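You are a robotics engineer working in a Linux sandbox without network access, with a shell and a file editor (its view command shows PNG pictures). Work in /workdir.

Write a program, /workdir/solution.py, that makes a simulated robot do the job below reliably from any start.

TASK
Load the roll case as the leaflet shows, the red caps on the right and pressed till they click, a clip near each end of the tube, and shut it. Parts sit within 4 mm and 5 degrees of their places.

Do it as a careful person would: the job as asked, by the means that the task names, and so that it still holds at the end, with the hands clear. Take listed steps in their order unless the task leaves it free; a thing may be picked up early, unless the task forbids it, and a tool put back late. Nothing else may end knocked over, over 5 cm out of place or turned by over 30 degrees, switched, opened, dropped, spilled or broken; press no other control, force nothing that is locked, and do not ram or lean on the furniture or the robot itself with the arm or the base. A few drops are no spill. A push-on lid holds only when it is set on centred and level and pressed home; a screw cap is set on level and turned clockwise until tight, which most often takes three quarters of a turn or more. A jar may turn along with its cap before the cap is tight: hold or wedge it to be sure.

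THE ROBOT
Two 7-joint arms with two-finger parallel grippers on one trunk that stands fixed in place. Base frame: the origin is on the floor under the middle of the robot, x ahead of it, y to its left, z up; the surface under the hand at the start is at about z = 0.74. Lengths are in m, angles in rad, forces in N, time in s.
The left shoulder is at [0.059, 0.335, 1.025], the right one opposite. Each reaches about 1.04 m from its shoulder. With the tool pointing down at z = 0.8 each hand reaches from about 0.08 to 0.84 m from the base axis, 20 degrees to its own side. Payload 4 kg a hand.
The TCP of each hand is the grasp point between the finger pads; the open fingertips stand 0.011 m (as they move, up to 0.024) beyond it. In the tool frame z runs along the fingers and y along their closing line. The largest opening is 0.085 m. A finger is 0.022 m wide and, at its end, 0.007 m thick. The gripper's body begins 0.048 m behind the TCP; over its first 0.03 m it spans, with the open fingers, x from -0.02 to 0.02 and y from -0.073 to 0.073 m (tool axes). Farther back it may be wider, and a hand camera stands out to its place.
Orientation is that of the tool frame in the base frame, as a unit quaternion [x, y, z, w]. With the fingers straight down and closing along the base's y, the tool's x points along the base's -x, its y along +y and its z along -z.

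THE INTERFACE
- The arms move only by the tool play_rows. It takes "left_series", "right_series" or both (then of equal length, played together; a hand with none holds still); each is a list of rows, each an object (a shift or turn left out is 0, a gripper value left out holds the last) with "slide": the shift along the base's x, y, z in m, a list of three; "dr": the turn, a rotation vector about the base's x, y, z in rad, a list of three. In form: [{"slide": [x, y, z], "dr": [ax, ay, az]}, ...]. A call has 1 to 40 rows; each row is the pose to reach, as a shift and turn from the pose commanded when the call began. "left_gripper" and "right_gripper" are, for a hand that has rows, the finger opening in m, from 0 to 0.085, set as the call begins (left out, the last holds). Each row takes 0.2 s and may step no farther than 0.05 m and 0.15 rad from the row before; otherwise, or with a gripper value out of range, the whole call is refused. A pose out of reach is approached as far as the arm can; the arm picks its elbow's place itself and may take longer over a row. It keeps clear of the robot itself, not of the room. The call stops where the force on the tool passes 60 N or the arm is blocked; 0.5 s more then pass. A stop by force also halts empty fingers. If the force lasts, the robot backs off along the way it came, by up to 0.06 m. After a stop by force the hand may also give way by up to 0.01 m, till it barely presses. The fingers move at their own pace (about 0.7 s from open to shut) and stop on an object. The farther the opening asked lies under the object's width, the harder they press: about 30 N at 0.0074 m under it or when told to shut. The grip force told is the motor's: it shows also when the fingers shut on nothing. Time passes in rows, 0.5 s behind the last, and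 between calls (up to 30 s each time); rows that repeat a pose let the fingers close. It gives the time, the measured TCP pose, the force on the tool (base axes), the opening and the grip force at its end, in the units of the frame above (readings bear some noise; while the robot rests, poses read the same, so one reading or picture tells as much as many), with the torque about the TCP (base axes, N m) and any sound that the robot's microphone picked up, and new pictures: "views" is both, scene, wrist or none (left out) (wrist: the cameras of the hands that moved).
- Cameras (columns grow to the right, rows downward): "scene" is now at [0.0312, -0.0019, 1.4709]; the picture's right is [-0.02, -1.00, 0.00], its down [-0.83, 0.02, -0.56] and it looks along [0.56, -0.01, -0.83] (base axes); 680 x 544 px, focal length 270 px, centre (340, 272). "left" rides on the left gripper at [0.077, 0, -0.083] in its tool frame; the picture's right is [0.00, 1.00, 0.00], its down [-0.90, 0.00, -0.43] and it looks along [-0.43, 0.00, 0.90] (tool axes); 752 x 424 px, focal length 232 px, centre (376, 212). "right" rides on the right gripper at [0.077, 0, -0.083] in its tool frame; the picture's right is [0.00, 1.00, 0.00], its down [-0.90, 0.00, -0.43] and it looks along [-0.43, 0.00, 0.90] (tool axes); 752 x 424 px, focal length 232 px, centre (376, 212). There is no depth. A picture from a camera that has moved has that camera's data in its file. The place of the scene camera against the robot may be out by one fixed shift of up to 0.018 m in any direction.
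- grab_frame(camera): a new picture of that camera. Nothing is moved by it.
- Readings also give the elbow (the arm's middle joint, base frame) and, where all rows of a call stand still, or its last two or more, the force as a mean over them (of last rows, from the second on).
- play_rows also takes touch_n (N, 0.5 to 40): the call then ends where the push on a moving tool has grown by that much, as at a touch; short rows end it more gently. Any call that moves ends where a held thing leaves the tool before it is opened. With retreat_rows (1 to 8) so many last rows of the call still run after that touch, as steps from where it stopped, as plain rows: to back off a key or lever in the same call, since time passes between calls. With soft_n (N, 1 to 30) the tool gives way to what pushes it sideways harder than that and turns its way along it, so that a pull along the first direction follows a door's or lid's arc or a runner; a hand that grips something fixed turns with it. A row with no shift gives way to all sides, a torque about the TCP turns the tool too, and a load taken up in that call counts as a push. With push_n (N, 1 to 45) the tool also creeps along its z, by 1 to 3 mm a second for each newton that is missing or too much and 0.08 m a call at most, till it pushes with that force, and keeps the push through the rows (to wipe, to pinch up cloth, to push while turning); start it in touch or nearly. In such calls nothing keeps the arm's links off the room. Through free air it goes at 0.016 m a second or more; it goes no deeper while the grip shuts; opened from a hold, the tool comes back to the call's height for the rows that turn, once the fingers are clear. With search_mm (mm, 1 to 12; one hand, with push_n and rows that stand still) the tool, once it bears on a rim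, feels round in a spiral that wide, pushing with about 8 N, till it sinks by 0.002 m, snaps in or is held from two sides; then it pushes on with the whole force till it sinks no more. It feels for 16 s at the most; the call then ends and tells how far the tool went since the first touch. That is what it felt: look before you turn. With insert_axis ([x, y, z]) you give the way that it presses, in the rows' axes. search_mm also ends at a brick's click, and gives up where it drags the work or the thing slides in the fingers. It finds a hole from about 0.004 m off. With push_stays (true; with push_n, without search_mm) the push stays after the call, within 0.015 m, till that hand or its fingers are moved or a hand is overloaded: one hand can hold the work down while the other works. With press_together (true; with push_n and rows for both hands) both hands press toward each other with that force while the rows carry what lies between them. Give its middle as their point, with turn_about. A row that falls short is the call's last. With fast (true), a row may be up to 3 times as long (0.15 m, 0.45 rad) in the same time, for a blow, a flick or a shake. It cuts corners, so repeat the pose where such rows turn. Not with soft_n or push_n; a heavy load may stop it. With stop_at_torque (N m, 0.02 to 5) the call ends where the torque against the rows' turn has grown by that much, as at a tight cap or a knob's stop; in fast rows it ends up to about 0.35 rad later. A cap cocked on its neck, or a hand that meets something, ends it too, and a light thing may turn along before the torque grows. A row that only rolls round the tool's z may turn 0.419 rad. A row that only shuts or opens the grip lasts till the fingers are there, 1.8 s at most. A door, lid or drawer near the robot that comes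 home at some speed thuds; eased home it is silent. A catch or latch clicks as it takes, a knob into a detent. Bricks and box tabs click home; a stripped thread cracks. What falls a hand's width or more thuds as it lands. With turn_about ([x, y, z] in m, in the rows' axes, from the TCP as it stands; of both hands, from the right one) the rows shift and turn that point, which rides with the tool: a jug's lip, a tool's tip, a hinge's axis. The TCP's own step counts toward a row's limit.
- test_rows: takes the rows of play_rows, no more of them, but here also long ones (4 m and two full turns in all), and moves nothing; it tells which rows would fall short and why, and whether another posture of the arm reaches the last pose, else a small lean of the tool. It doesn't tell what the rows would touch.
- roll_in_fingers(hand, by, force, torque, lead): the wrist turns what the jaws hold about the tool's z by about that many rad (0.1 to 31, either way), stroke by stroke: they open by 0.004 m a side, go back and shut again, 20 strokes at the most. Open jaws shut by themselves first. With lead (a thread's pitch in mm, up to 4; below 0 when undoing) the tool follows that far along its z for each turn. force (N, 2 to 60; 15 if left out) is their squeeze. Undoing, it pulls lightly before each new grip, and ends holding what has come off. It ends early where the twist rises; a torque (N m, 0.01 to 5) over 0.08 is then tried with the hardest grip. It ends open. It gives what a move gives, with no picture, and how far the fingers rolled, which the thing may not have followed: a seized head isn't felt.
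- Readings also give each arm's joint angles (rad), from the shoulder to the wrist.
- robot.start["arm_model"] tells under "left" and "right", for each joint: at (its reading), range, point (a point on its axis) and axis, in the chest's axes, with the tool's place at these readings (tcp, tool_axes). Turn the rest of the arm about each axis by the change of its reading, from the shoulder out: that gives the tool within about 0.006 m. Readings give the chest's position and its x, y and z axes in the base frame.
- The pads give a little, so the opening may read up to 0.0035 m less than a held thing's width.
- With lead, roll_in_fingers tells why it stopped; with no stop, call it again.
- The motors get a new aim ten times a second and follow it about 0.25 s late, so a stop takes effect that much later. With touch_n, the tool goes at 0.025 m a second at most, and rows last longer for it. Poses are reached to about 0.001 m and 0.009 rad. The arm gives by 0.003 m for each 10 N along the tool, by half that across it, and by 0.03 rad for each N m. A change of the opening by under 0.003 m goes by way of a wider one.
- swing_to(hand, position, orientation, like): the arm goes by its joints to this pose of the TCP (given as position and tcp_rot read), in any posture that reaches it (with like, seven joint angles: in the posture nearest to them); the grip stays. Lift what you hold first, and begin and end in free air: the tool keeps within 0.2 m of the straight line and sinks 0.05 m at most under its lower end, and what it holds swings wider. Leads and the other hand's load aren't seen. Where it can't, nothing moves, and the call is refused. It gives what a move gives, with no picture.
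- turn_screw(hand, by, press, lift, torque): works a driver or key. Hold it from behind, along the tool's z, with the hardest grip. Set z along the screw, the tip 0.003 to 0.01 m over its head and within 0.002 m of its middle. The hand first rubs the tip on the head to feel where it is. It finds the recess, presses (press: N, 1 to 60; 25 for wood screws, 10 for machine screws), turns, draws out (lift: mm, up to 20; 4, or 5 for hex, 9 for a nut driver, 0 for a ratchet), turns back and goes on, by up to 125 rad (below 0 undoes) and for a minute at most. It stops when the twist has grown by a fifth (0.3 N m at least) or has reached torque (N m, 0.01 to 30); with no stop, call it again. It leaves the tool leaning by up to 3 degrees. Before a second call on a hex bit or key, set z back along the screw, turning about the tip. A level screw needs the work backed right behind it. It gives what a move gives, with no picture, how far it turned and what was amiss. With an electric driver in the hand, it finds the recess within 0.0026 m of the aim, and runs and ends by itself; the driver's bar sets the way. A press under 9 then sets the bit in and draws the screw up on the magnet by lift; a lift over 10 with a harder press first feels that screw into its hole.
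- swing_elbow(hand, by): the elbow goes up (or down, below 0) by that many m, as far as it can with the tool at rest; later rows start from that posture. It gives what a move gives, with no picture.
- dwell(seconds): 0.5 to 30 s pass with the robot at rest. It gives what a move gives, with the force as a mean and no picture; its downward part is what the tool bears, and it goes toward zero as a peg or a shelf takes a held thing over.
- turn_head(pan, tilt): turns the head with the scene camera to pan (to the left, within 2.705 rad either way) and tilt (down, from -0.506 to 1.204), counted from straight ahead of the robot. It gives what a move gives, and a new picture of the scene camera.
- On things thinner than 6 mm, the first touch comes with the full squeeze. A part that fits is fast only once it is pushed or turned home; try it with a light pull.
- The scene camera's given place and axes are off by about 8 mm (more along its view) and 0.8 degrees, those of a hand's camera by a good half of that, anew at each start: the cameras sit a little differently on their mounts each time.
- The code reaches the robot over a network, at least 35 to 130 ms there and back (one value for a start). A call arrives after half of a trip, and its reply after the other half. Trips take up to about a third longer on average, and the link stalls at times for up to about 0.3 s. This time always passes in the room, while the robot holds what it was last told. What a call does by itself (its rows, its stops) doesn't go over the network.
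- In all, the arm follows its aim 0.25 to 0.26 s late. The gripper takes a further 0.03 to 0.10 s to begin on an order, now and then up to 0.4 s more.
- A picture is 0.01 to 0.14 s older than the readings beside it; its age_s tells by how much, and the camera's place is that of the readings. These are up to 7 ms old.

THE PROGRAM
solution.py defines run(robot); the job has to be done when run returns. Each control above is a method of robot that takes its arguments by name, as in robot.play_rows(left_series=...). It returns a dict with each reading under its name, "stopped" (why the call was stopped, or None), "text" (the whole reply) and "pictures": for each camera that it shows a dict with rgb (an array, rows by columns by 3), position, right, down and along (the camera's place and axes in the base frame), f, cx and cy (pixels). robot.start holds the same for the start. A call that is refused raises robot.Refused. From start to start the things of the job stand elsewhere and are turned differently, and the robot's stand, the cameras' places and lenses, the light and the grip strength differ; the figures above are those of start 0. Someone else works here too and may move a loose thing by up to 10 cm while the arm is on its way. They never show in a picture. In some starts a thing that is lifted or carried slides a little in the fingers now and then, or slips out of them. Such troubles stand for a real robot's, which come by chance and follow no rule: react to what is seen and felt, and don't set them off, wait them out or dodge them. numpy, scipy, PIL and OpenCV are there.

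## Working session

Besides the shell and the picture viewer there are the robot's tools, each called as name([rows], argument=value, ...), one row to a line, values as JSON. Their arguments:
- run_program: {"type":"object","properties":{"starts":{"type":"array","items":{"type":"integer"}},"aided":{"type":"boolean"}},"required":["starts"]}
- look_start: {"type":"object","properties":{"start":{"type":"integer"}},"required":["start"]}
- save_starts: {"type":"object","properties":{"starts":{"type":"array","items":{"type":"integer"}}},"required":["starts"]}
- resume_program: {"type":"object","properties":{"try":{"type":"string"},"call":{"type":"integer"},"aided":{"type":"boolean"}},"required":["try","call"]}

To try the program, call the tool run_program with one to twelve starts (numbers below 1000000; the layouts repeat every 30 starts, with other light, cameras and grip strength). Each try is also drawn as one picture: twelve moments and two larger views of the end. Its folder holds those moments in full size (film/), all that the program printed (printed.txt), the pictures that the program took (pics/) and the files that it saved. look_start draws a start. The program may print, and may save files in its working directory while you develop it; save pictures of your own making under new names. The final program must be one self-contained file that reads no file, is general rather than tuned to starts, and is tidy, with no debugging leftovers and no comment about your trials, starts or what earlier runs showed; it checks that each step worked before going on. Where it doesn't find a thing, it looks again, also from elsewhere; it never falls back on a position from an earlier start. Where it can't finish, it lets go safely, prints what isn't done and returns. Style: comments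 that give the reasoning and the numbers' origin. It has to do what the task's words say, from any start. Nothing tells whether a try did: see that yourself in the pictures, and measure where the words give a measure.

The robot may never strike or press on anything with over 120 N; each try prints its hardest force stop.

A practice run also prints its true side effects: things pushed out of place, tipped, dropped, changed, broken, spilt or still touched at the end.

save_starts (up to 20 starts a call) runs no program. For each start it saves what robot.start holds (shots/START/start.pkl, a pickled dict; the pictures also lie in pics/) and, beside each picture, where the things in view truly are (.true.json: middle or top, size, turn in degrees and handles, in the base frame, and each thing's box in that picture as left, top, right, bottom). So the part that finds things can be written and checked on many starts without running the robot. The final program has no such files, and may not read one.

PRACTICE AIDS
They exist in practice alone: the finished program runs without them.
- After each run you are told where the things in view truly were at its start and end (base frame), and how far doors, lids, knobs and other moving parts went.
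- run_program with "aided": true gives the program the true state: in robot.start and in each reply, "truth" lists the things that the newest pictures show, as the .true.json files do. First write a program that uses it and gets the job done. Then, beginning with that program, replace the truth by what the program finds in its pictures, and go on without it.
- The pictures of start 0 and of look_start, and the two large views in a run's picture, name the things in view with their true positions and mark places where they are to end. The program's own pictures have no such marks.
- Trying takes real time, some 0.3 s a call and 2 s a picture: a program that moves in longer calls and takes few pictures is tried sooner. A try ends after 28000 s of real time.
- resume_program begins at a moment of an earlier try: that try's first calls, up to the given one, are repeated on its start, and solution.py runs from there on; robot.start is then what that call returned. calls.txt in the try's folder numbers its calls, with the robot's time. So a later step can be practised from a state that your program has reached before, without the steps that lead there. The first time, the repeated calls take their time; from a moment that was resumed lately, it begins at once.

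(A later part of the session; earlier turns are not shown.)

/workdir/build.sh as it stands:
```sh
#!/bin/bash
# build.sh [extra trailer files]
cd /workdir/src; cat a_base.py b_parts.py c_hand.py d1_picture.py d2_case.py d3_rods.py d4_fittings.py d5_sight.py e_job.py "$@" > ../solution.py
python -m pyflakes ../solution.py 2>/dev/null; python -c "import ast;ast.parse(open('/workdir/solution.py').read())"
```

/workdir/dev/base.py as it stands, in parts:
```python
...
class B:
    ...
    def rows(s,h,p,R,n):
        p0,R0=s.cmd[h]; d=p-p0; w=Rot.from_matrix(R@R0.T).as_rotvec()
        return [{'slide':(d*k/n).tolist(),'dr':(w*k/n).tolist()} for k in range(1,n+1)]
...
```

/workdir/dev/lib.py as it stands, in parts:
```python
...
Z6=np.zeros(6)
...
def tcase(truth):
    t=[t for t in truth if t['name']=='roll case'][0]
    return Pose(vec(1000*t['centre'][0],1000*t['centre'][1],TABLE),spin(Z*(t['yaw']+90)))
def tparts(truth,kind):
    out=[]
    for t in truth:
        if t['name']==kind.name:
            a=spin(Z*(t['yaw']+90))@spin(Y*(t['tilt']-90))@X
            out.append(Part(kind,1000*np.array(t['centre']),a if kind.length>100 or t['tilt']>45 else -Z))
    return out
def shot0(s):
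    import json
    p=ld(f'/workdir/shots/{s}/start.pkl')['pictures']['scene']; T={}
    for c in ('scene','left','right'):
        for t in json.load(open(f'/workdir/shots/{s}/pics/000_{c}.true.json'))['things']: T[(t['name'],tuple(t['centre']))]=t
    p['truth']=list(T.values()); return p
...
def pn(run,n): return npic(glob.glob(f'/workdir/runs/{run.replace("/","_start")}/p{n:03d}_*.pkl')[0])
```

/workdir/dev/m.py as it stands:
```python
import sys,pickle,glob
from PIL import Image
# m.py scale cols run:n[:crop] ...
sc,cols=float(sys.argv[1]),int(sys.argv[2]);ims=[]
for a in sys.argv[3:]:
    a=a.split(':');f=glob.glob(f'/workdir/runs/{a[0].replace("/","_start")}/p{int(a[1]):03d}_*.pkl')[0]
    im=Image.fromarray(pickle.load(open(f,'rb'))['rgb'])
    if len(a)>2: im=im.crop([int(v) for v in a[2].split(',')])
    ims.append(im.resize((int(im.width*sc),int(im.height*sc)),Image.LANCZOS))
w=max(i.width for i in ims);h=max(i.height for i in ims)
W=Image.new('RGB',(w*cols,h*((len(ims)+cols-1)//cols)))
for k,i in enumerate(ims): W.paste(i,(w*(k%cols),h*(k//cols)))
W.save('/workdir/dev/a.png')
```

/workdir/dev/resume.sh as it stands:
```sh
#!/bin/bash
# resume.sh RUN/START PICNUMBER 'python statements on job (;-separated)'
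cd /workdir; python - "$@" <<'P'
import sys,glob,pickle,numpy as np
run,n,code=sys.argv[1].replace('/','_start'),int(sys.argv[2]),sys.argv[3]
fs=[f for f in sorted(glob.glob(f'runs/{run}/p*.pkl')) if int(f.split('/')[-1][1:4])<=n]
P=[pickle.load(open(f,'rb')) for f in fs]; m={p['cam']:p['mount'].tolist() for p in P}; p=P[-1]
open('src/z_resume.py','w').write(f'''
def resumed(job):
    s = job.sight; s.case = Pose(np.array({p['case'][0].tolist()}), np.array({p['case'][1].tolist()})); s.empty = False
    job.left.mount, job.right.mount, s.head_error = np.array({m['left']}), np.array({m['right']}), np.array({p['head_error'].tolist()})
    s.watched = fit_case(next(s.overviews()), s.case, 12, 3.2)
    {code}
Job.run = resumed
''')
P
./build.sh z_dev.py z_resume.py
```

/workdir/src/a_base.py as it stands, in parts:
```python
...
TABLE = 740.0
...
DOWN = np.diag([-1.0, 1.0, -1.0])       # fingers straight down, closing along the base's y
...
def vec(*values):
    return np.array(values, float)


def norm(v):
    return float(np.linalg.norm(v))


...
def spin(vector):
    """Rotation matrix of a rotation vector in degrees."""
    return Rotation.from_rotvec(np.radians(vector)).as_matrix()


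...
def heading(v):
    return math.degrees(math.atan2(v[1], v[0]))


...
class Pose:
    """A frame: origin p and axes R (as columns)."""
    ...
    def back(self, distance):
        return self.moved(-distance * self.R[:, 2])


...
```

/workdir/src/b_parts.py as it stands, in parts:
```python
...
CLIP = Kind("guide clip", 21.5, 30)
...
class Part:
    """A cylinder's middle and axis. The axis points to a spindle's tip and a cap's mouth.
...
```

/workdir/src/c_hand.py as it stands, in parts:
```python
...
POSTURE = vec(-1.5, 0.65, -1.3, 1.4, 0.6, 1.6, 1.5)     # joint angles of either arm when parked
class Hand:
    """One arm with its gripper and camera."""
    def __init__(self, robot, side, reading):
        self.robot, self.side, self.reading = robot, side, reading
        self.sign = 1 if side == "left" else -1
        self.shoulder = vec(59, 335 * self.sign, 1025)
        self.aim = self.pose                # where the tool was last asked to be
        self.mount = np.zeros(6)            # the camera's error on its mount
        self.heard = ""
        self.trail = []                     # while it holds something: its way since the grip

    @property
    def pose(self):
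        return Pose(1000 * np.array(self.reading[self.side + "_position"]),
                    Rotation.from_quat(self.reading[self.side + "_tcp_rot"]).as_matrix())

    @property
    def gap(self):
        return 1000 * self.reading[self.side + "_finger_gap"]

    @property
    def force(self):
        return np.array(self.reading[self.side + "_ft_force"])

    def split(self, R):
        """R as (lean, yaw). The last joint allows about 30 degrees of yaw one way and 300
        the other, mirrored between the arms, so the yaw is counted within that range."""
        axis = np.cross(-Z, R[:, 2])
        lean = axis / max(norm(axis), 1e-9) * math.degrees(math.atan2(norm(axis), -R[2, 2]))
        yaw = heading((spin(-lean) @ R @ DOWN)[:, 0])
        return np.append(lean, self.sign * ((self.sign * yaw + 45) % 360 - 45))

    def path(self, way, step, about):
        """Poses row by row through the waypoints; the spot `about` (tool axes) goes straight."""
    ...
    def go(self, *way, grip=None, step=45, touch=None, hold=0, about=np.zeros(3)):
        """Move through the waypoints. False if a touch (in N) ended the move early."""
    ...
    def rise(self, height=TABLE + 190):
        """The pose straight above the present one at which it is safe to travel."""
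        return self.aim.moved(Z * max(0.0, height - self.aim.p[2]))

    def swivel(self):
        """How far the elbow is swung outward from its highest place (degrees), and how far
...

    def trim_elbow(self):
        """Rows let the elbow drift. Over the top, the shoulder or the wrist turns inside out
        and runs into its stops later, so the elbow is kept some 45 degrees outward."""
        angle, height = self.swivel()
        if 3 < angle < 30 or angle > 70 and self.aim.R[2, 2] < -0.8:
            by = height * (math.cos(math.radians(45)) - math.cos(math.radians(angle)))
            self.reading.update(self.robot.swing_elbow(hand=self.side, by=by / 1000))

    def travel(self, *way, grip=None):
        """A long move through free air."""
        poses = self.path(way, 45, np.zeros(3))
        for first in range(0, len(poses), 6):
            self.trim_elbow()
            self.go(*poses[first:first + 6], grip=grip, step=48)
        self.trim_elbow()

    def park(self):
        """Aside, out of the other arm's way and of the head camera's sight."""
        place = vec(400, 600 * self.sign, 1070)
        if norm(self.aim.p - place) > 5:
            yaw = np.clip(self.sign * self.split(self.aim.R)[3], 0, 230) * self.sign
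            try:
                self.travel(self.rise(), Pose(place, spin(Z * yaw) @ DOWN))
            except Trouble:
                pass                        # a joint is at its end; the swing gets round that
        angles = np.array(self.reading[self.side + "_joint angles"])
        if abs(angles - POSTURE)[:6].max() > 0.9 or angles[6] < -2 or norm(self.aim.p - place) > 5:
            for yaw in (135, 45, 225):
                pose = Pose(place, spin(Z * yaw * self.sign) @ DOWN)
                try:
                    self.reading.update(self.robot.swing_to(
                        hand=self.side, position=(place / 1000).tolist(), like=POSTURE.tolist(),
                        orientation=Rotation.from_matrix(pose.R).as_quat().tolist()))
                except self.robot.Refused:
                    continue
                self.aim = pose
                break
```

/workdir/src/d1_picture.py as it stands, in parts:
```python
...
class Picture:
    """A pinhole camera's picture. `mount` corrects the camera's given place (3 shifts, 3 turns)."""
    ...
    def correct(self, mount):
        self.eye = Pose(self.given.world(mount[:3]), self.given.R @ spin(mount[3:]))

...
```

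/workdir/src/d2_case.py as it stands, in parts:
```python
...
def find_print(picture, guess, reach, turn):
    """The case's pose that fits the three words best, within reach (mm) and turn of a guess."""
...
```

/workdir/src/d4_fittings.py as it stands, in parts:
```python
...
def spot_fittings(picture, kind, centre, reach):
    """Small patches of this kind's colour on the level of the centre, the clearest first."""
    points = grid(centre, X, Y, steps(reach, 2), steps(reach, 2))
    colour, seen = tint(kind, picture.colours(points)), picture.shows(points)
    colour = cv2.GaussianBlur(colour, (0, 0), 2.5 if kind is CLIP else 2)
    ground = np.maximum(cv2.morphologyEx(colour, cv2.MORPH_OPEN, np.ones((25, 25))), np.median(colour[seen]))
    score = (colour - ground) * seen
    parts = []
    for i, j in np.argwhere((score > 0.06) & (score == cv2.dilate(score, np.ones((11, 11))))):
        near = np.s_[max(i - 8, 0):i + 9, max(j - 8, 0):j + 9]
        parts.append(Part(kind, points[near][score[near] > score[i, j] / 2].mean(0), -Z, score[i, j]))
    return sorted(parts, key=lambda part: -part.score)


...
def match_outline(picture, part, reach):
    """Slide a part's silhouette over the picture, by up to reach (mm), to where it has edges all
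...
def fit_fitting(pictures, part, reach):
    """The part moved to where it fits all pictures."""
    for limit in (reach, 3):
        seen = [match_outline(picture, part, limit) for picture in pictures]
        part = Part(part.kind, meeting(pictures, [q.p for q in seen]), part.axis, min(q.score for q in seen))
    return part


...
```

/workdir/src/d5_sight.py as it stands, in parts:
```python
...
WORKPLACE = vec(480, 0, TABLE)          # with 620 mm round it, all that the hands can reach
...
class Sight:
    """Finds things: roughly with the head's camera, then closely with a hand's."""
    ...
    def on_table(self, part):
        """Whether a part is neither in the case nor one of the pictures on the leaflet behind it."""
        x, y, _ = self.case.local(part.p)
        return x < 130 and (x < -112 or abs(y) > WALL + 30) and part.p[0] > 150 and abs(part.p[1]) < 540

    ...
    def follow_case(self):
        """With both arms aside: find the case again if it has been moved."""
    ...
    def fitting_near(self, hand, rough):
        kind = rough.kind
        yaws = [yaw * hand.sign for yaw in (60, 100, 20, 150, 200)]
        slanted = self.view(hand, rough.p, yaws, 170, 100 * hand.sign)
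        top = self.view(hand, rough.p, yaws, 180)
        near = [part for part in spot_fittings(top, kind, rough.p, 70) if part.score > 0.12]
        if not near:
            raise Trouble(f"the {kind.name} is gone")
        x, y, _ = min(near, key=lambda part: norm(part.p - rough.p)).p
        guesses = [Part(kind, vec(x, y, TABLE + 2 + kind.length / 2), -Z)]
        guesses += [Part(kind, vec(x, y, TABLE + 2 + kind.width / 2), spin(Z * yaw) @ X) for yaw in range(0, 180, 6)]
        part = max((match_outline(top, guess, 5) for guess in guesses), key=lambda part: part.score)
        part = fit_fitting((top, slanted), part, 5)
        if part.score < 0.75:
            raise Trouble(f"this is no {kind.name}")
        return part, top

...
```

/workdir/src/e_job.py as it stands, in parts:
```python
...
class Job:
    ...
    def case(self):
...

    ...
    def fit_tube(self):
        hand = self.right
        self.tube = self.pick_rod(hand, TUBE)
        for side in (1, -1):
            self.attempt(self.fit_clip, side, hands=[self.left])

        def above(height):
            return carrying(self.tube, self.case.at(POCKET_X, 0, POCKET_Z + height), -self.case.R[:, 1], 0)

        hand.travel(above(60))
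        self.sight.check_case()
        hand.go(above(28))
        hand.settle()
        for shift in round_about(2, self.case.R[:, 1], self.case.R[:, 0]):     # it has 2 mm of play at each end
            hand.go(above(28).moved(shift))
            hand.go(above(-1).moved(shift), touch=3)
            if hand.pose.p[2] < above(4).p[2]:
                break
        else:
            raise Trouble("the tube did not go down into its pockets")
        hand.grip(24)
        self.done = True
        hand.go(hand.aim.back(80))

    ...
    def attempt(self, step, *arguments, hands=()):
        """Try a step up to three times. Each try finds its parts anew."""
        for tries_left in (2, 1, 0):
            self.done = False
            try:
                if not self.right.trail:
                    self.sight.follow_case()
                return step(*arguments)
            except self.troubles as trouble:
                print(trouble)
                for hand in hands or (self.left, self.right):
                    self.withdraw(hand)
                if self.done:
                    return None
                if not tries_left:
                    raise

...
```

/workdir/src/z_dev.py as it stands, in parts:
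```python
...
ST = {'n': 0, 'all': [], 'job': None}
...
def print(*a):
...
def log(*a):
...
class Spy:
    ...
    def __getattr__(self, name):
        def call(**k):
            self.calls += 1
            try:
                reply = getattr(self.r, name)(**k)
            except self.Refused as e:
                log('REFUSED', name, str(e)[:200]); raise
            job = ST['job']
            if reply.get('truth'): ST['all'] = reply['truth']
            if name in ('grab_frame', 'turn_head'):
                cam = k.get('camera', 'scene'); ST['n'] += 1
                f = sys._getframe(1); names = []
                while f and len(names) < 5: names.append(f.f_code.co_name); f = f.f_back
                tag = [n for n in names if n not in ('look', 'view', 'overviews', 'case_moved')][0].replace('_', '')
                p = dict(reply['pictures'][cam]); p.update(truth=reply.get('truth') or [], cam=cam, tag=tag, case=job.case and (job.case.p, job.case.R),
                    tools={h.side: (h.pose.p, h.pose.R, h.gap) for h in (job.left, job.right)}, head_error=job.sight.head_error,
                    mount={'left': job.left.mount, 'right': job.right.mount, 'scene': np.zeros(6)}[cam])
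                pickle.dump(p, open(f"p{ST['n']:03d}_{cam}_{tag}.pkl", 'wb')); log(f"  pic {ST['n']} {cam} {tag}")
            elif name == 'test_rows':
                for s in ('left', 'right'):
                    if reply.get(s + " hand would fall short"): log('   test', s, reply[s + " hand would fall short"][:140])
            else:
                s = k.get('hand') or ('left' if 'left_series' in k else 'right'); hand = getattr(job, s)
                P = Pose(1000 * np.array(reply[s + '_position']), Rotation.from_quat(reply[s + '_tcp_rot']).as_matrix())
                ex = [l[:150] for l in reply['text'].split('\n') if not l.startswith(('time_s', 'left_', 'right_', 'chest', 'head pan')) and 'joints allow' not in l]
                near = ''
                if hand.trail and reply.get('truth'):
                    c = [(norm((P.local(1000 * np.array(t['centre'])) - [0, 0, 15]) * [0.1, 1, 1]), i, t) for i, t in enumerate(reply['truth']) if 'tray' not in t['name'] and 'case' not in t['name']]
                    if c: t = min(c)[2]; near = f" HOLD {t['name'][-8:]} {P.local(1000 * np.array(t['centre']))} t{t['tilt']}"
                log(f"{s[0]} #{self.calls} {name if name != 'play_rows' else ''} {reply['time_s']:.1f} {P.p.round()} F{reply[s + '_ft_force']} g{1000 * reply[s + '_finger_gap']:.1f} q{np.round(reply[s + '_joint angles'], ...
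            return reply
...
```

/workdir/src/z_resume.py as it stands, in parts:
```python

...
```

run_program(starts=[2], aided=true)

```text
start 2: the program crashed; ended at 44 s after 18 calls; force stops 0; side effects: none; picture: runs/029_start2/film.png
truly, at the start (base frame, m): roll case middle [0.443, 0.05, 0.774], turned -92.0 degrees; clear film roll middle [0.417, 0.353, 0.762], turned -91.0 degrees; aluminium foil roll middle [0.416, 0.283, 0.762], turned -91.0 degrees; parchment roll middle [0.418, 0.423, 0.763], turned -91.0 degrees; roll spindle middle [0.443, -0.208, 0.764], turned -86.0 degrees; roll spindle middle [0.446, -0.256, 0.764], turned -86.0 degrees; roll spindle middle [0.449, -0.304, 0.764], turned -86.0 degrees; guide tube middle [0.452, -0.352, 0.764], turned -86.0 degrees; guide clip middle [0.255, 0.126, 0.759], turned -90.0 degrees; guide clip middle [0.255, 0.08, 0.759], turned -90.0 degrees; spindle cap middle [0.274, 0.033, 0.754], turned 47.0 degrees; spindle cap middle [0.238, -0.057, 0.754], turned -148.0 degrees; spindle cap middle [0.217, -0.144, 0.75], turned -145.0 degrees; roll case lid middle [0.602, 0.045, 0.917], turned to 112.0 degrees (shut 0.0, open 112.0); spindle tray middle [0.448, -0.28, 0.752], turned -86.0 degrees; roll tray middle [0.417, 0.353, 0.745], turned -91.0 degrees
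truly, at the end (base frame, m): roll case middle [0.443, 0.05, 0.774], turned -92.0 degrees; clear film roll middle [0.417, 0.353, 0.762], turned -91.0 degrees; aluminium foil roll middle [0.416, 0.283, 0.762], turned -91.0 degrees; parchment roll middle [0.418, 0.423, 0.763], turned -91.0 degrees; roll spindle middle [0.443, -0.208, 0.764], turned -86.0 degrees; roll spindle middle [0.446, -0.256, 0.764], turned -86.0 degrees; roll spindle middle [0.449, -0.304, 0.764], turned -86.0 degrees; guide tube middle [0.452, -0.352, 0.764], turned -86.0 degrees; guide clip middle [0.255, 0.126, 0.759], turned -90.0 degrees; guide clip middle [0.255, 0.08, 0.759], turned -90.0 degrees; spindle cap middle [0.274, 0.033, 0.754], turned 47.0 degrees; spindle cap middle [0.238, -0.057, 0.754], turned -148.0 degrees; spindle cap middle [0.217, -0.144, 0.75], turned -145.0 degrees; red tea towel middle [0.308, -0.702, 0.758]; blue dish cloth middle [0.54, -0.697, 0.759]; roll tray middle [0.417, 0.353, 0.745], turned -91.0 degrees
truly, parts that move: roll case lid turns from 0 (shut) to 112 (open) degrees: 112 at the start, 112 to 112 on the way, 112 at the end
spoilt [256.  80. 870.] [-1.88, -0.34, -2.6, 2.17, -0.27, 0.7, 1.56] -12
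elbow -0.03 [256.  80. 870.] [-1.52, -0.48, -2.1, 2.16, -0.57, 0.82, 1.88] -28
elbow 0.1 [256.  80. 870.] [-1.87, -0.34, -2.59, 2.17, -0.27, 0.7, 1.56] -13
elbow -0.08 [256.  80. 870.] [-1.38, -0.63, -1.82, 2.15, -0.77, 0.96, 2.1] -41
swung [ 400.  600. 1070.] [-1.27, 0.44, -0.93, 1.4, 0.35, 1.47, 1.13] 25
parked [ 400.  600. 1070.] [-1.27, 0.44, -0.93, 1.4, 0.35, 1.47, 1.13] 25
spoilt [256.  80. 870.] [-1.38, -0.62, -1.83, 2.15, -0.75, 0.96, 2.09] -40
swung [ 400.  600. 1070.] [-1.35, 0.51, -1.13, 1.4, 0.46, 1.52, 1.03] 35
Traceback (most recent call last):
  File "solution.py", line 1479, in run
    if ST['all']: log('AT', k.name, [ST['job'].case.local(q.p).round(1).tolist() for q in tparts(k)])
                                     ^^^^^^^^^^^^^^^^^^^^
AttributeError: 'NoneType' object has no attribute 'local'
```

```bash
cd /workdir; python - <<'E'
s=open('src/c_hand.py').read()
i=s.index('    def trim_elbow')
s=s[:i]+'''    def trim_elbow(self):
        """Rows let the elbow drift. Over the top, the shoulder or the wrist turns inside out
        and runs into its stops later, so the elbow is kept some 45 degrees outward."""
        angle, height = self.swivel()
        if 3 < angle < 33 or angle > 70 and self.aim.R[2, 2] < -0.8:
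            by = height * (math.cos(math.radians(47)) - math.cos(math.radians(angle)))
            self.reading.update(self.robot.swing_elbow(hand=self.side, by=by / 1000))

    def travel(self, *way, grip=None):
        """A long move through free air. The elbow drifts about as far as the arm turns round the
        shoulder, so it is trimmed every 20 degrees of that, or every six rows."""
        def bearing(pose):
            return heading(pose.back(310).p - self.shoulder)

        poses = self.path(way, 45, np.zeros(3))
        while poses:
            count = 1
            while count < min(6, len(poses)) and abs(bearing(poses[count]) - bearing(self.aim)) < 20:
                count += 1
            self.trim_elbow()
            self.go(*poses[:count], grip=grip, step=48)
            del poses[:count]
        self.trim_elbow()

    def swing(self, place):
        """Go to a place by the joints, which sets the arm's posture right."""
        for yaw in (135, 45, 225):
            pose = Pose(place, spin(Z * yaw * self.sign) @ DOWN)
            try:
                self.reading.update(self.robot.swing_to(
                    hand=self.side, position=(place / 1000).tolist(), like=POSTURE.tolist(),
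                    orientation=Rotation.from_matrix(pose.R).as_quat().tolist()))
            except self.robot.Refused:
                continue
            self.aim = pose
            return

    def park(self):
        """Aside, out of the other arm's way and of the head camera's sight."""
        place = vec(400, 600 * self.sign, 1070)
        if self.swivel()[0] < 3 and self.aim.p[0] < 400:    # rows cannot bring the elbow back over the top
            self.go(self.rise(1020))
            self.swing(place)
        if norm(self.aim.p - place) > 5:
            yaw = np.clip(self.sign * self.split(self.aim.R)[3], 0, 230) * self.sign
            try:
                self.travel(self.rise(), Pose(place, spin(Z * yaw) @ DOWN))
            except Trouble:
                pass                        # a joint is at its end; the swing gets round that
        angles = np.array(self.reading[self.side + "_joint angles"])
        if abs(angles - POSTURE)[:6].max() > 0.9 or angles[6] < -2 or norm(self.aim.p - place) > 5:
            self.swing(place)
'''
open('src/c_hand.py','w').write(s)
s=open('src/z_dev.py').read()
s=s.replace("if ST['all']: log('AT'","if ST['all'] and ST['job'].case: log('AT'")
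s=s.replace("""q{np.round(reply[s + '_joint angles'], 1).tolist()}""","""q{np.round(reply[s + '_joint angles'], 1).tolist()} s{Hand(self.r, s, reply).swivel()[0]:.0f}""")
open('src/z_dev.py','w').write(s)
E
dev/resume.sh 026/2 59 'job.attempt(job.fit_tube); job.attempt(job.place_clips); job.attempt(job.shut_lid)'
```

```text
(no output)
```

resume_program(try="026_start2", call=574, aided=true)

```text
start 2: the program ran to its end; ended at 1566 s after 577 calls; force stops 0; side effects: none; picture: runs/030_start2/film.png
truly, at the start (base frame, m): roll case middle [0.443, 0.05, 0.774], turned -92.0 degrees; clear film roll middle [0.417, 0.353, 0.762], turned -91.0 degrees; aluminium foil roll middle [0.416, 0.283, 0.762], turned -91.0 degrees; parchment roll middle [0.418, 0.423, 0.763], turned -91.0 degrees; roll spindle middle [0.443, -0.208, 0.764], turned -86.0 degrees; roll spindle middle [0.446, -0.256, 0.764], turned -86.0 degrees; roll spindle middle [0.449, -0.304, 0.764], turned -86.0 degrees; guide tube middle [0.452, -0.352, 0.764], turned -86.0 degrees; guide clip middle [0.255, 0.126, 0.759], turned -90.0 degrees; guide clip middle [0.255, 0.08, 0.759], turned -90.0 degrees; spindle cap middle [0.274, 0.033, 0.754], turned 47.0 degrees; spindle cap middle [0.238, -0.057, 0.754], turned -148.0 degrees; spindle cap middle [0.217, -0.144, 0.75], turned -145.0 degrees; roll case lid middle [0.602, 0.045, 0.917], turned to 112.0 degrees (shut 0.0, open 112.0); spindle tray middle [0.448, -0.28, 0.752], turned -86.0 degrees; roll tray middle [0.417, 0.353, 0.745], turned -91.0 degrees
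truly, at the end (base frame, m): roll case middle [0.443, 0.05, 0.774], turned -92.0 degrees; clear film roll middle [0.406, 0.051, 0.777], turned -2.0 degrees; aluminium foil roll middle [0.464, 0.049, 0.776], turned -2.0 degrees; parchment roll middle [0.522, 0.047, 0.777], turned -2.0 degrees; roll spindle middle [0.522, 0.048, 0.784], turned 178.0 degrees; roll spindle middle [0.464, 0.05, 0.784], turned 178.0 degrees; roll spindle middle [0.407, 0.052, 0.784], turned 178.0 degrees; guide tube middle [0.354, 0.054, 0.792], turned -2.0 degrees; guide clip middle [0.358, 0.167, 0.791], turned -2.0 degrees; guide clip middle [0.35, -0.06, 0.791], turned 178.0 degrees; spindle cap middle [0.4, -0.121, 0.784], turned -2.0 degrees; spindle cap middle [0.458, -0.123, 0.784], turned 178.0 degrees; spindle cap middle [0.516, -0.125, 0.784], turned 178.0 degrees; red tea towel middle [0.308, -0.702, 0.758]; blue dish cloth middle [0.54, -0.697, 0.759]; roll tray middle [0.417, 0.353, 0.745], turned -91.0 degrees
truly, parts that move: roll case lid turns from 0 (shut) to 112 (open) degrees: 112 at the start, -0 to 112 on the way, -0 at the end
no guide clip is in sight
no guide clip is in sight
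```

```bash
cd /workdir; grep -vE "^[lr] #" runs/030_start2/log.txt | grep -v "fitcase 0" | cut -c1-150 | awk '{printf "%s%s", $0, (/^  pic/?";":"\n")}' | sed 's/  pic//g' | cut -c1-400; grep -c . runs/030_start2/log.txt; grep -oE " s-?[0-9]+" runs/030_start2/log.txt | tr -d ' s' | sort -n | head -5 | xargs; grep -E "heard|stopped" runs/030_start2/log.txt | cut -c1-60,100-200
```

```text
 1 scene resumed;SEE fitcase 12 [1.4 1.6] 0.4 0.7
 2 scene followcase;STEP fit_tube # 2
 3 scene rod; 4 right rodamong; 5 right rodamong;SEE rod guide tube [ 452.5 -352.2  764. ] err [ 0.5 -0.2  0. ] 4.9
 6 right confirm;STEP fit_clip 1 # 23
 7 left heldrod;SEE held guide tube [ 0.  -0.  14.2] [ 0.8 -0.  13.8] tilt -0.1 err [ 0.7  0.5 -0.8]
SEE clips [] true []
 8 scene fitting; 9 left fittingnear; 10 left fittingnear; 11 left fittingnear; 12 left fittingnear;SEE fitting guide clip [254.8  79.4 759. ] [-0. -0. -1.] err [-0.2 -0.6  0. ] 1.08
 13 left confirm; 14 left heldrod;SEE held guide tube [ 0.8 -0.  13.8] [ 0.3 -0.  13.8] tilt -0.1 err [-0.1 -0.3 -0.2]
SEE clips [113.8] true [113.3]
STEP fit_clip -1 # 142
 15 left heldrod;SEE held guide tube [ 0.3 -0.  13.8] [ 0.3 -0.  13.4] tilt -0.1 err [ 0.3 -0.3 -0.9]
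SEE clips [-107.5] true [-113.5]
 16 scene fitting; 17 left fittingnear; 18 left fittingnear; 19 scene fitting; 20 left fittingnear; 21 left fittingnear; 22 scene fitting; 23 left fittingnear; 24 left fittingnear;!! no guide clip is in sight
STEP withdraw left # 266
STEP fit_clip -1 # 267
 25 left heldrod;SEE held guide tube [ 0.3 -0.  13.4] [ 0.7 -0.  14.5] tilt 0.1 err [ 0.1 -0.  -0.2]
SEE clips [-111.5] true [-113.1]
 26 scene fitting; 27 left fittingnear; 28 left fittingnear; 29 scene fitting; 30 left fittingnear; 31 left fittingnear; 32 scene fitting; 33 left fittingnear; 34 left fittingnear;!! no guide clip is in sight
STEP withdraw left # 384
STEP fit_clip -1 # 385
 35 left heldrod;SEE held guide tube [ 0.7 -0.  14.5] [ 0.1 -0.  14.7] tilt 0.5 err [-0.5 -0.3  0.7]
SEE clips [-110.8] true [-113.4]
 36 scene fitting; 37 left fittingnear; 38 left fittingnear; 39 scene fitting; 40 left fittingnear; 41 left fittingnear;SEE fitting guide clip [254.9 125.6 758.7] [-0. -0. -1.] err [-0.1 -0.4 -0.3] 1.12
 42 left confirm; 43 left heldrod;SEE held guide tube [ 0.1 -0.  14.7] [-0.1 -0.  14.4] tilt 0.3 err [-0.3 -0.1 -0.3]
SEE clips [-111.5  113.8] true [113.6, -114.5]
 44 scene checkcase;SEE fitcase 112 [-0.8  1.2] -0.8 0.535
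 45 scene followcase;SEE fitcase 112 [-2.8  0.7] -0.5 0.505
STEP place_clips # 532
 46 right laid;SEE laid guide tube [-89.3   0.6  51.5] err [ 0.3  0.2 -0.5] 3.2
SEE clips [-113.  113.] true [112.9, -114.2]
 47 right laid;SEE laid guide tube [-89.5   0.3  51.5] err [ 0.1 -0.2 -0.5] 3.1
SEE clips [-113.  113.] true [113.2, -113.9]
 48 scene followcase;STEP shut_lid # 553
 49 scene checkcase;AT parchment roll [[78.5, 0.0, 37.0]]
AT aluminium foil roll [[20.5, -0.2, 36.0]]
AT clear film roll [[-37.5, -0.5, 37.0]]
AT roll spindle [[78.5, 1.0, 44.0], [20.5, 0.8, 44.0], [-36.6, 0.5, 44.0]]
AT spindle cap [[-36.8, -172.6, 44.0], [21.3, -172.3, 44.0], [79.3, -172.1, 44.0]]
AT guide tube [[-89.6, 0.4, 52.0]]
AT guide clip [[-90.0, 113.5, 51.0], [-89.1, -113.6, 51.0]]
587
-49 -48 -48 -48 -48
r #529  1492.4 [354.  54. 810.] F[1.5, -0.4, -2.2] g13.6 q[18 HOLD ide tube [-0.   0.  14.6] t90 stopped in row 1 (right hand): the force on the tool changed by 
r #565  1549.9 [303.  26. 851.] F[-0.8, 0.1, -0.1] g45.2 q[1 heard: click
```

View /workdir/runs/030_start2/film.png

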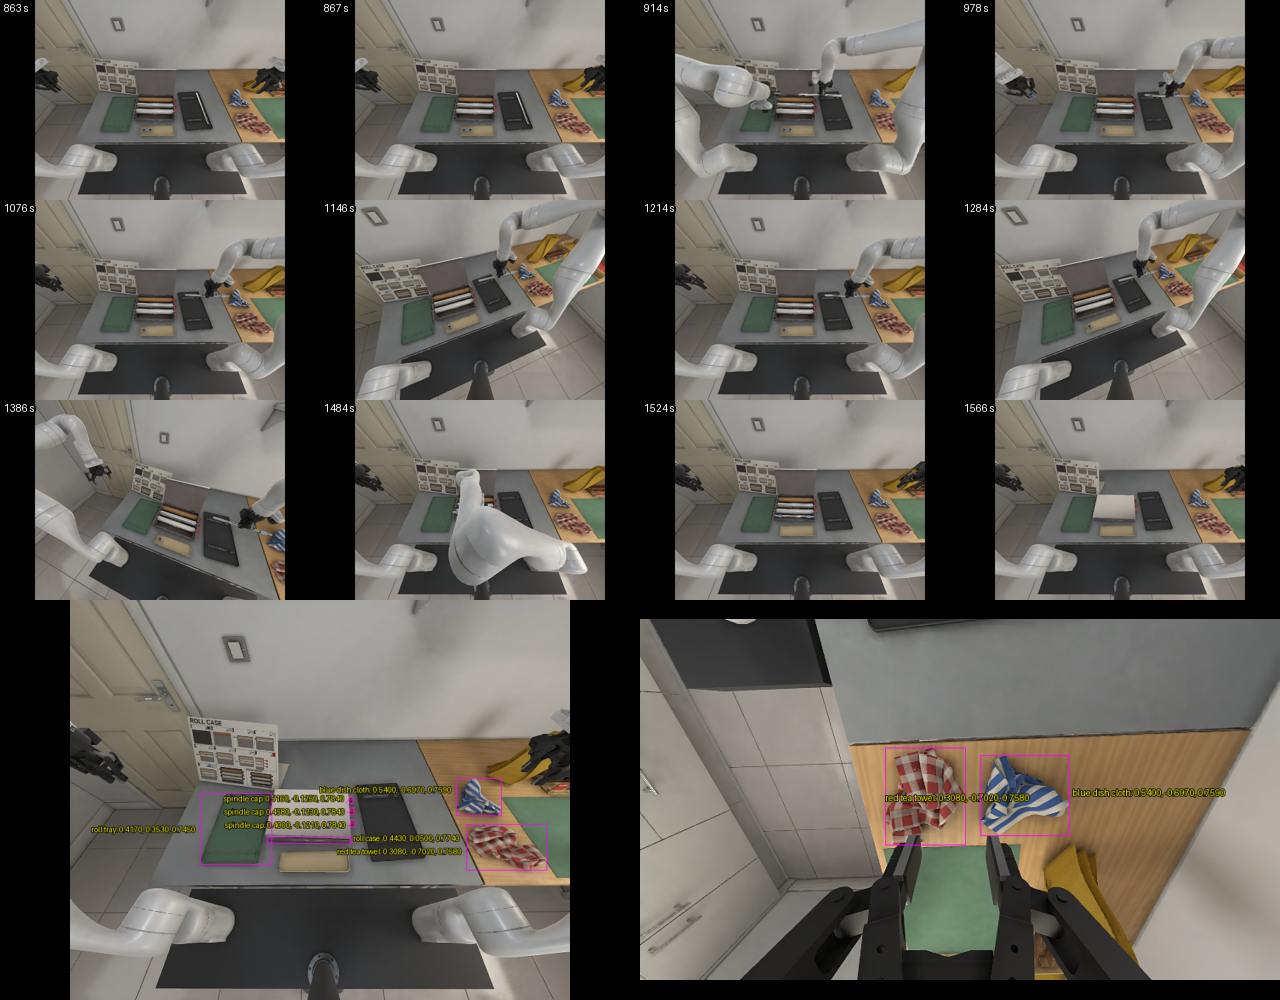

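```bash
cd /workdir; grep "^r #" runs/030_start2/log.txt | sed 's/ F\[[^]]*\]//; s/, /,/g; s/HOLD.*//' | awk '{k=$0; sub(/.* s/,"",k); if (k+0<20 && n++<16) print}' | cut -c1-120; grep "^r #" runs/030_start2/log.txt | sed 's/ F\[[^]]*\]//; s/, /,/g; s/HOLD.*//' | awk -F'#' '$2+0>140 && $2+0<160' | cut -c1-120
python dev/m.py 2 2 030/2:9:200,0,560,260 030/2:10:200,0,560,260 030/2:40:200,0,560,260 030/2:41:200,0,560,260
cat > dev/t20.py <<'E'
exec(open('/workdir/dev/lib.py').read())
for a in (9,17,20,23,40):
    sl,top=pn('030/2',a),pn('030/2',a+1); t=max(tparts(top.truth,CLIP),key=lambda q:-abs(q.p[1]-126))
    near=spot_fittings(top,CLIP,t.p-Z*4,70); x,y,_=min(near,key=lambda q:norm(q.p-t.p)).p; kind=CLIP
    g=[Part(kind, vec(x, y, TABLE + 2 + kind.length / 2), -Z)]+[Part(kind, vec(x, y, TABLE + 2 + kind.width / 2), spin(Z * yaw) @ X) for yaw in range(0, 180, 6)]
    m=[match_outline(top,q,5) for q in g]; b=max(m,key=lambda q:q.score); f=fit_fitting((top,sl),b,5)
    print(a,[(q.p.round(),round(q.score,2)) for q in near[:3]],'up',round(m[0].score,2),'best',b.axis,round(b.score,2),f.p-t.p,round(f.score,2))
E
python dev/t20.py
```

```text
r #523 swing_elbow 1482.1 [388. -11. 890.] g13.6 q[1.5,0.8,1.2,1.7,-0.8,1.2,-1.7] s-46 
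r #524  1483.1 [353.  53. 865.] g13.6 q[1.6,0.9,1.2,1.7,-0.8,1.2,-1.8] s-48 
r #526  1488.6 [354.  53. 833.] g13.6 q[1.6,0.9,1.2,1.7,-0.9,1.2,-1.8] s-49 
r #527  1489.6 [353.  54. 834.] g13.6 q[1.6,0.9,1.2,1.7,-0.9,1.2,-1.8] s-48 
r #528  1490.4 [353.  54. 834.] g13.6 q[1.6,0.9,1.2,1.7,-0.9,1.2,-1.8] s-48 
r #529  1492.4 [354.  54. 810.] g13.6 q[1.5,1.0,1.1,1.7,-1.0,1.1,-1.7] s-48 
r #530  1493.4 [353.  54. 810.] g24.3 q[1.5,1.0,1.1,1.7,-1.0,1.1,-1.7] s-48 
r #531  1494.6 [354.  54. 890.] g24.3 q[1.6,0.8,1.2,1.6,-0.8,1.3,-1.8] s-48
r #533  1498.7 [354.  54. 930.] g85.1 q[1.6,0.8,1.2,1.6,-0.8,1.3,-1.9] s-47
r #535  1500.7 [362.  54. 930.] g85.1 q[1.5,0.7,1.0,1.6,-0.6,1.2,-1.1] s-37
r #536  1502.5 [370.  54. 930.] g85.1 q[1.4,0.6,0.8,1.5,-0.5,1.2,-0.4] s-28
r #537  1504.3 [378.  53. 930.] g85.1 q[1.2,0.6,0.6,1.5,-0.4,1.2,0.3] s-19
r #538  1506.1 [386.  52. 930.] g85.1 q[1.1,0.6,0.4,1.5,-0.2,1.1,1.0] s-12
r #539  1508.0 [395.  52. 930.] g85.1 q[1.0,0.6,0.2,1.5,-0.1,1.1,1.8] s-4
r #540  1509.6 [400.  52. 922.] g85.1 q[0.9,0.6,0.0,1.5,-0.0,1.1,2.3] s0
r #542  1510.6 [400.  52. 930.] g85.1 q[0.9,0.6,0.0,1.5,-0.0,1.1,2.3] s0
r #143  1033.1 [ 454. -191.  938.] g13.6 q[-0.2,0.5,-0.8,1.7,0.4,1.1,-0.0] s25 
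r #144 swing_elbow 1034.8 [ 454. -190.  938.] g13.6 q[-0.4,0.7,-1.3,1.7,0.7,1.3,-0.3] s46 
r #145  1036.7 [ 452. -240.  938.] g13.6 q[-0.5,0.6,-1.1,1.8,0.6,1.1,-0.9] s35 
r #146  1038.5 [ 450. -289.  938.] g13.6 q[-0.6,0.5,-0.9,1.8,0.4,1.0,-1.5] s25 
r #147 swing_elbow 1040.2 [ 450. -288.  938.] g13.6 q[-0.7,0.7,-1.4,1.8,0.7,1.2,-1.8] s47 
r #148  1041.8 [ 448. -330.  938.] g13.6 q[-0.8,0.6,-1.2,1.8,0.6,1.1,-2.2] s38 
r #149  1043.1 [ 453. -214.  939.] g13.6 q[-0.4,0.6,-1.1,1.8,0.6,1.2,-2.5] s36 
r #150  1044.2 [ 456. -138.  939.] g13.6 q[-0.2,0.7,-1.1,1.7,0.6,1.2,-2.6] s37 
9 [(array([257., 128., 755.]), np.float32(0.11)), (array([257.,  77., 755.]), np.float32(0.1))] up 1.3 best [-0. -0. -1.] 1.3 [ 0.25 -0.32 -0.93] 1.12
17 [(array([257., 128., 755.]), np.float32(0.11))] up 1.22 best [-0. -0. -1.] 1.22 [ 0.4  -0.47 -0.4 ] 1.12
20 [(array([256., 129., 755.]), np.float32(0.11))] up 1.23 best [-0. -0. -1.] 1.23 [-0.05 -0.51  0.12] 1.12
23 [(array([257., 127., 755.]), np.float32(0.1))] up 1.26 best [-0. -0. -1.] 1.26 [ 0.12 -1.17  1.15] 1.13
40 [(array([256., 129., 755.]), np.float32(0.12))] up 1.24 best [-0. -0. -1.] 1.24 [-0.06 -0.35 -0.32] 1.12
```

View /workdir/dev/a.png

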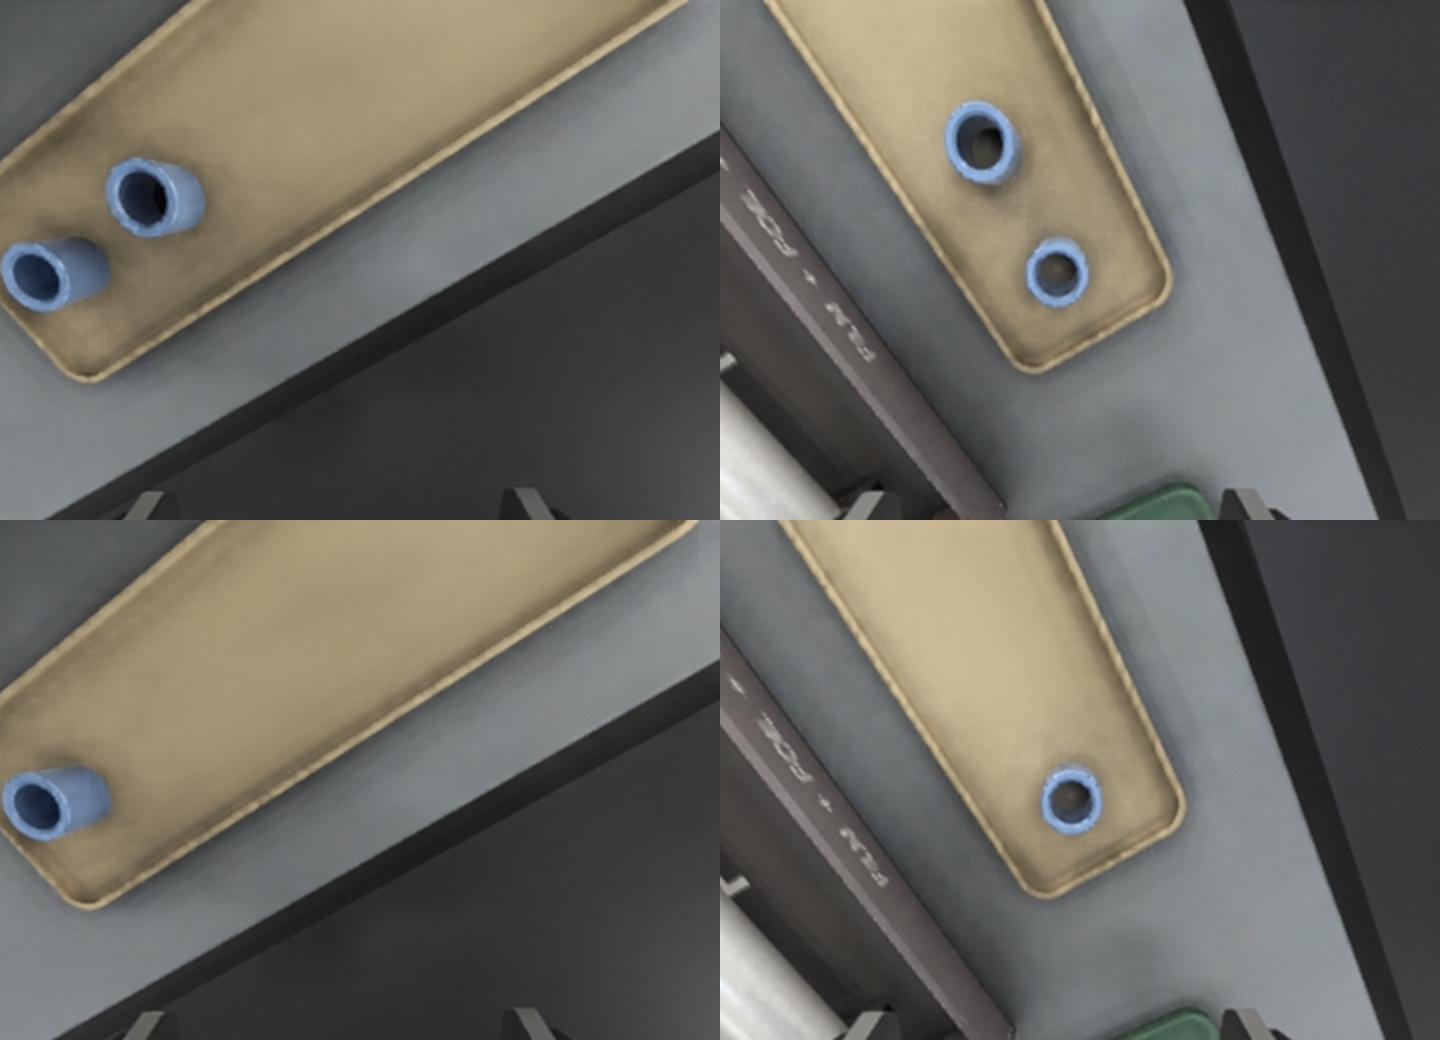

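```bash
cd /workdir; grep -B3 "^r #523" runs/030_start2/log.txt | sed 's/ F\[[^]]*\]//; s/, /,/g; s/HOLD.*//' | cut -c1-120
grep -h -B1 "swing_elbow" runs/030_start2/log.txt | grep -oE "swing_elbow| s-?[0-9]+" | xargs | sed 's/ swing_elbow />/g' | tr -d s | cut -c1-900
python - <<'E'
s=open('/workdir/src/d4_fittings.py').read()
s=s.replace('''    colour = cv2.GaussianBlur(colour, (0, 0), 2.5 if kind is CLIP else 2)
''','''    if kind is CLIP:                        # fill its bore, through which the ground may show
        colour = cv2.morphologyEx(cv2.blur(colour, (2, 2)), cv2.MORPH_CLOSE, np.ones((9, 9)))
    colour = cv2.GaussianBlur(colour, (0, 0), 2.5 if kind is CLIP else 2)
''').replace("cv2.blur(colour, (2, 2))","cv2.GaussianBlur(colour, (0, 0), 0.7)")
open('/workdir/src/d4_fittings.py','w').write(s)
E
python dev/t20.py | cut -c1-120
cat > dev/t21.py <<'E'
exec(open('/workdir/dev/lib.py').read())
T,F=[],[]
for s in range(30):
    p=shot0(s); pic=Picture(p,Z6); t=tcase(p['truth']); e=find_print(pic,t,60,4); pic.correct(np.append((t.p-e.p)@pic.given.R,np.zeros(3)))
    S=Sight(None,None,None); S.case=t; c=tparts(p['truth'],CLIP); f=[q for q in spot_fittings(pic,CLIP,WORKPLACE+Z*15,560) if S.on_table(q)]
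    T+=[(round(float(max([q.score for q in f if norm((q.p-k.p)[:2])<20],default=0)),2),s) for k in c]
    F+=[(round(float(q.score),2),s) for q in f if min(norm((q.p-k.p)[:2]) for k in c)>25]
print(sorted(T)[:8]); print(sorted(F)[::-1][:8])
E
python dev/t21.py
```

```text
l #521 swing_elbow 1476.2 [ 400.  599. 1070.] g34.2 q[-1.4,0.8,-1.7,1.4,0.8,1.8,3.0] s68 left hand out of reach,approach
SEE clips [-111.5  113.8] true [113.6,-114.5]
r #522  1477.7 [387. -11. 890.] g13.6 q[0.3,0.6,-0.7,1.7,0.5,1.0,-2.8] s26 
r #523 swing_elbow 1482.1 [388. -11. 890.] g13.6 q[1.5,0.8,1.2,1.7,-0.8,1.2,-1.7] s-46 
33>45 28>45 15>48 77>47 70>47 70>68 21>47 30>47 27>47 26>47 24>45 90>45 75>49 71>49 29>45 26>46 27>46 15>47 77>47 82>48 25>46 25>47 23>46 31>48 33>46 20>47 73>45 71>48 72>46 20>46 29>45 26>45 24>48 25>48 90>47 77>46 27>48 29>46 23>45 33>47 29>46 88>47 77>46 28>45 28>47 24>46 33>47 28>49 92>48 78>47 28>47 20>44 20>48 74>47 72>46 70>47 18>47 31>48 27>47 25>46 24>46 90>46 75>49 29>46 28>45 33>47 22>48 30>47 89>46 75>48 29>46 29>45 23>47 16>48 92>48 78>47 28>48 21>45 21>48 75>48 74>47 72>45 19>44 29>45 25>48 27>47 24>47 91>47 76>46 26>47 29>46 22>48 21>45 89>48 77>47 73>50 31>48 29>47 29>44 14>49 79>49 71>49 71>68 26>-46 5>46 28>47 33>46 74>48 74>72 86>49
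9 [(array([256., 127., 755.]), np.float32(0.25)), (array([256.,  77., 755.]), np.float32(0.24))] up 1.3 best [-0. -0. -1
17 [(array([257., 127., 755.]), np.float32(0.25))] up 1.22 best [-0. -0. -1.] 1.22 [ 0.41 -0.46 -0.42] 1.12
20 [(array([256., 128., 755.]), np.float32(0.24))] up 1.23 best [-0. -0. -1.] 1.23 [-0.05 -0.5   0.11] 1.12
23 [(array([256., 127., 755.]), np.float32(0.24))] up 1.26 best [-0. -0. -1.] 1.26 [ 0.13 -1.17  1.15] 1.13
40 [(array([256., 128., 755.]), np.float32(0.24))] up 1.24 best [-0. -0. -1.] 1.24 [-0.06 -0.35 -0.31] 1.12
[(0.25, 29), (0.26, 20), (0.27, 2), (0.27, 5), (0.27, 8), (0.27, 23), (0.28, 2), (0.29, 4)]
[(0.11, 9), (0.11, 9), (0.1, 9), (0.1, 9), (0.1, 9), (0.1, 9), (0.09, 21), (0.09, 9)]
```

```bash
cd /workdir; python - <<'E'
s=open('src/e_job.py').read()
s=s.replace('''        for side in (1, -1):
            self.attempt(self.fit_clip''','''        for side in (-1, 1):
            self.attempt(self.fit_clip''').replace("POCKET_Z + height), -self.case.R[:, 1], 0)","POCKET_Z + height), self.case.R[:, 1], 0)")
s=s.replace("                if not self.right.trail:\n                    self.sight.follow_case()","                if self.left.parked and self.right.parked:\n                    self.sight.follow_case()")
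open('src/e_job.py','w').write(s)
s=open('src/c_hand.py').read()
s=s.replace('''        self.aim = self.pose                # where''','''        self.rest = vec(400, 600 * self.sign, 1070)     # out of the other arm's way and the head's sight
        self.aim = self.pose                # where''')
s=s.replace('''    def split(self, R):''','''    @property
    def parked(self):
        return norm(self.aim.p - self.rest) < 5

    def split(self, R):''')
i=s.index('    def swing(self')
s=s[:i]+'''    def swing_home(self):
        """Go to the resting place by the joints, which sets the arm's posture right."""
        for yaw in (135, 45, 225):
            pose = Pose(self.rest, spin(Z * yaw * self.sign) @ DOWN)
            try:
                self.reading.update(self.robot.swing_to(
                    hand=self.side, position=(pose.p / 1000).tolist(), like=POSTURE.tolist(),
                    orientation=Rotation.from_matrix(pose.R).as_quat().tolist()))
            except self.robot.Refused:
                continue
            self.aim = pose
            return

    def park(self):
        if self.swivel()[0] < 3 and self.aim.p[0] < 400:    # rows cannot bring the elbow back over the top
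            self.go(self.rise(1020))
            self.swing_home()
        if not self.parked:
            yaw = np.clip(self.sign * self.split(self.aim.R)[3], 0, 230) * self.sign
            try:
                self.travel(self.rise(), Pose(self.rest, spin(Z * yaw) @ DOWN))
            except Trouble:
                pass                        # a joint is at its end; the swing gets round that
        angles = np.array(self.reading[self.side + "_joint angles"])
        if abs(angles - POSTURE)[:6].max() > 0.9 or angles[6] < -2 or not self.parked:
            self.swing_home()
'''
open('src/c_hand.py','w').write(s)
s=open('src/d5_sight.py').read()
s=s.replace("if part.score > 0.12]","if part.score > 0.09]")
open('src/d5_sight.py','w').write(s)
E
./build.sh z_dev.py
```

```text
(no output)
```

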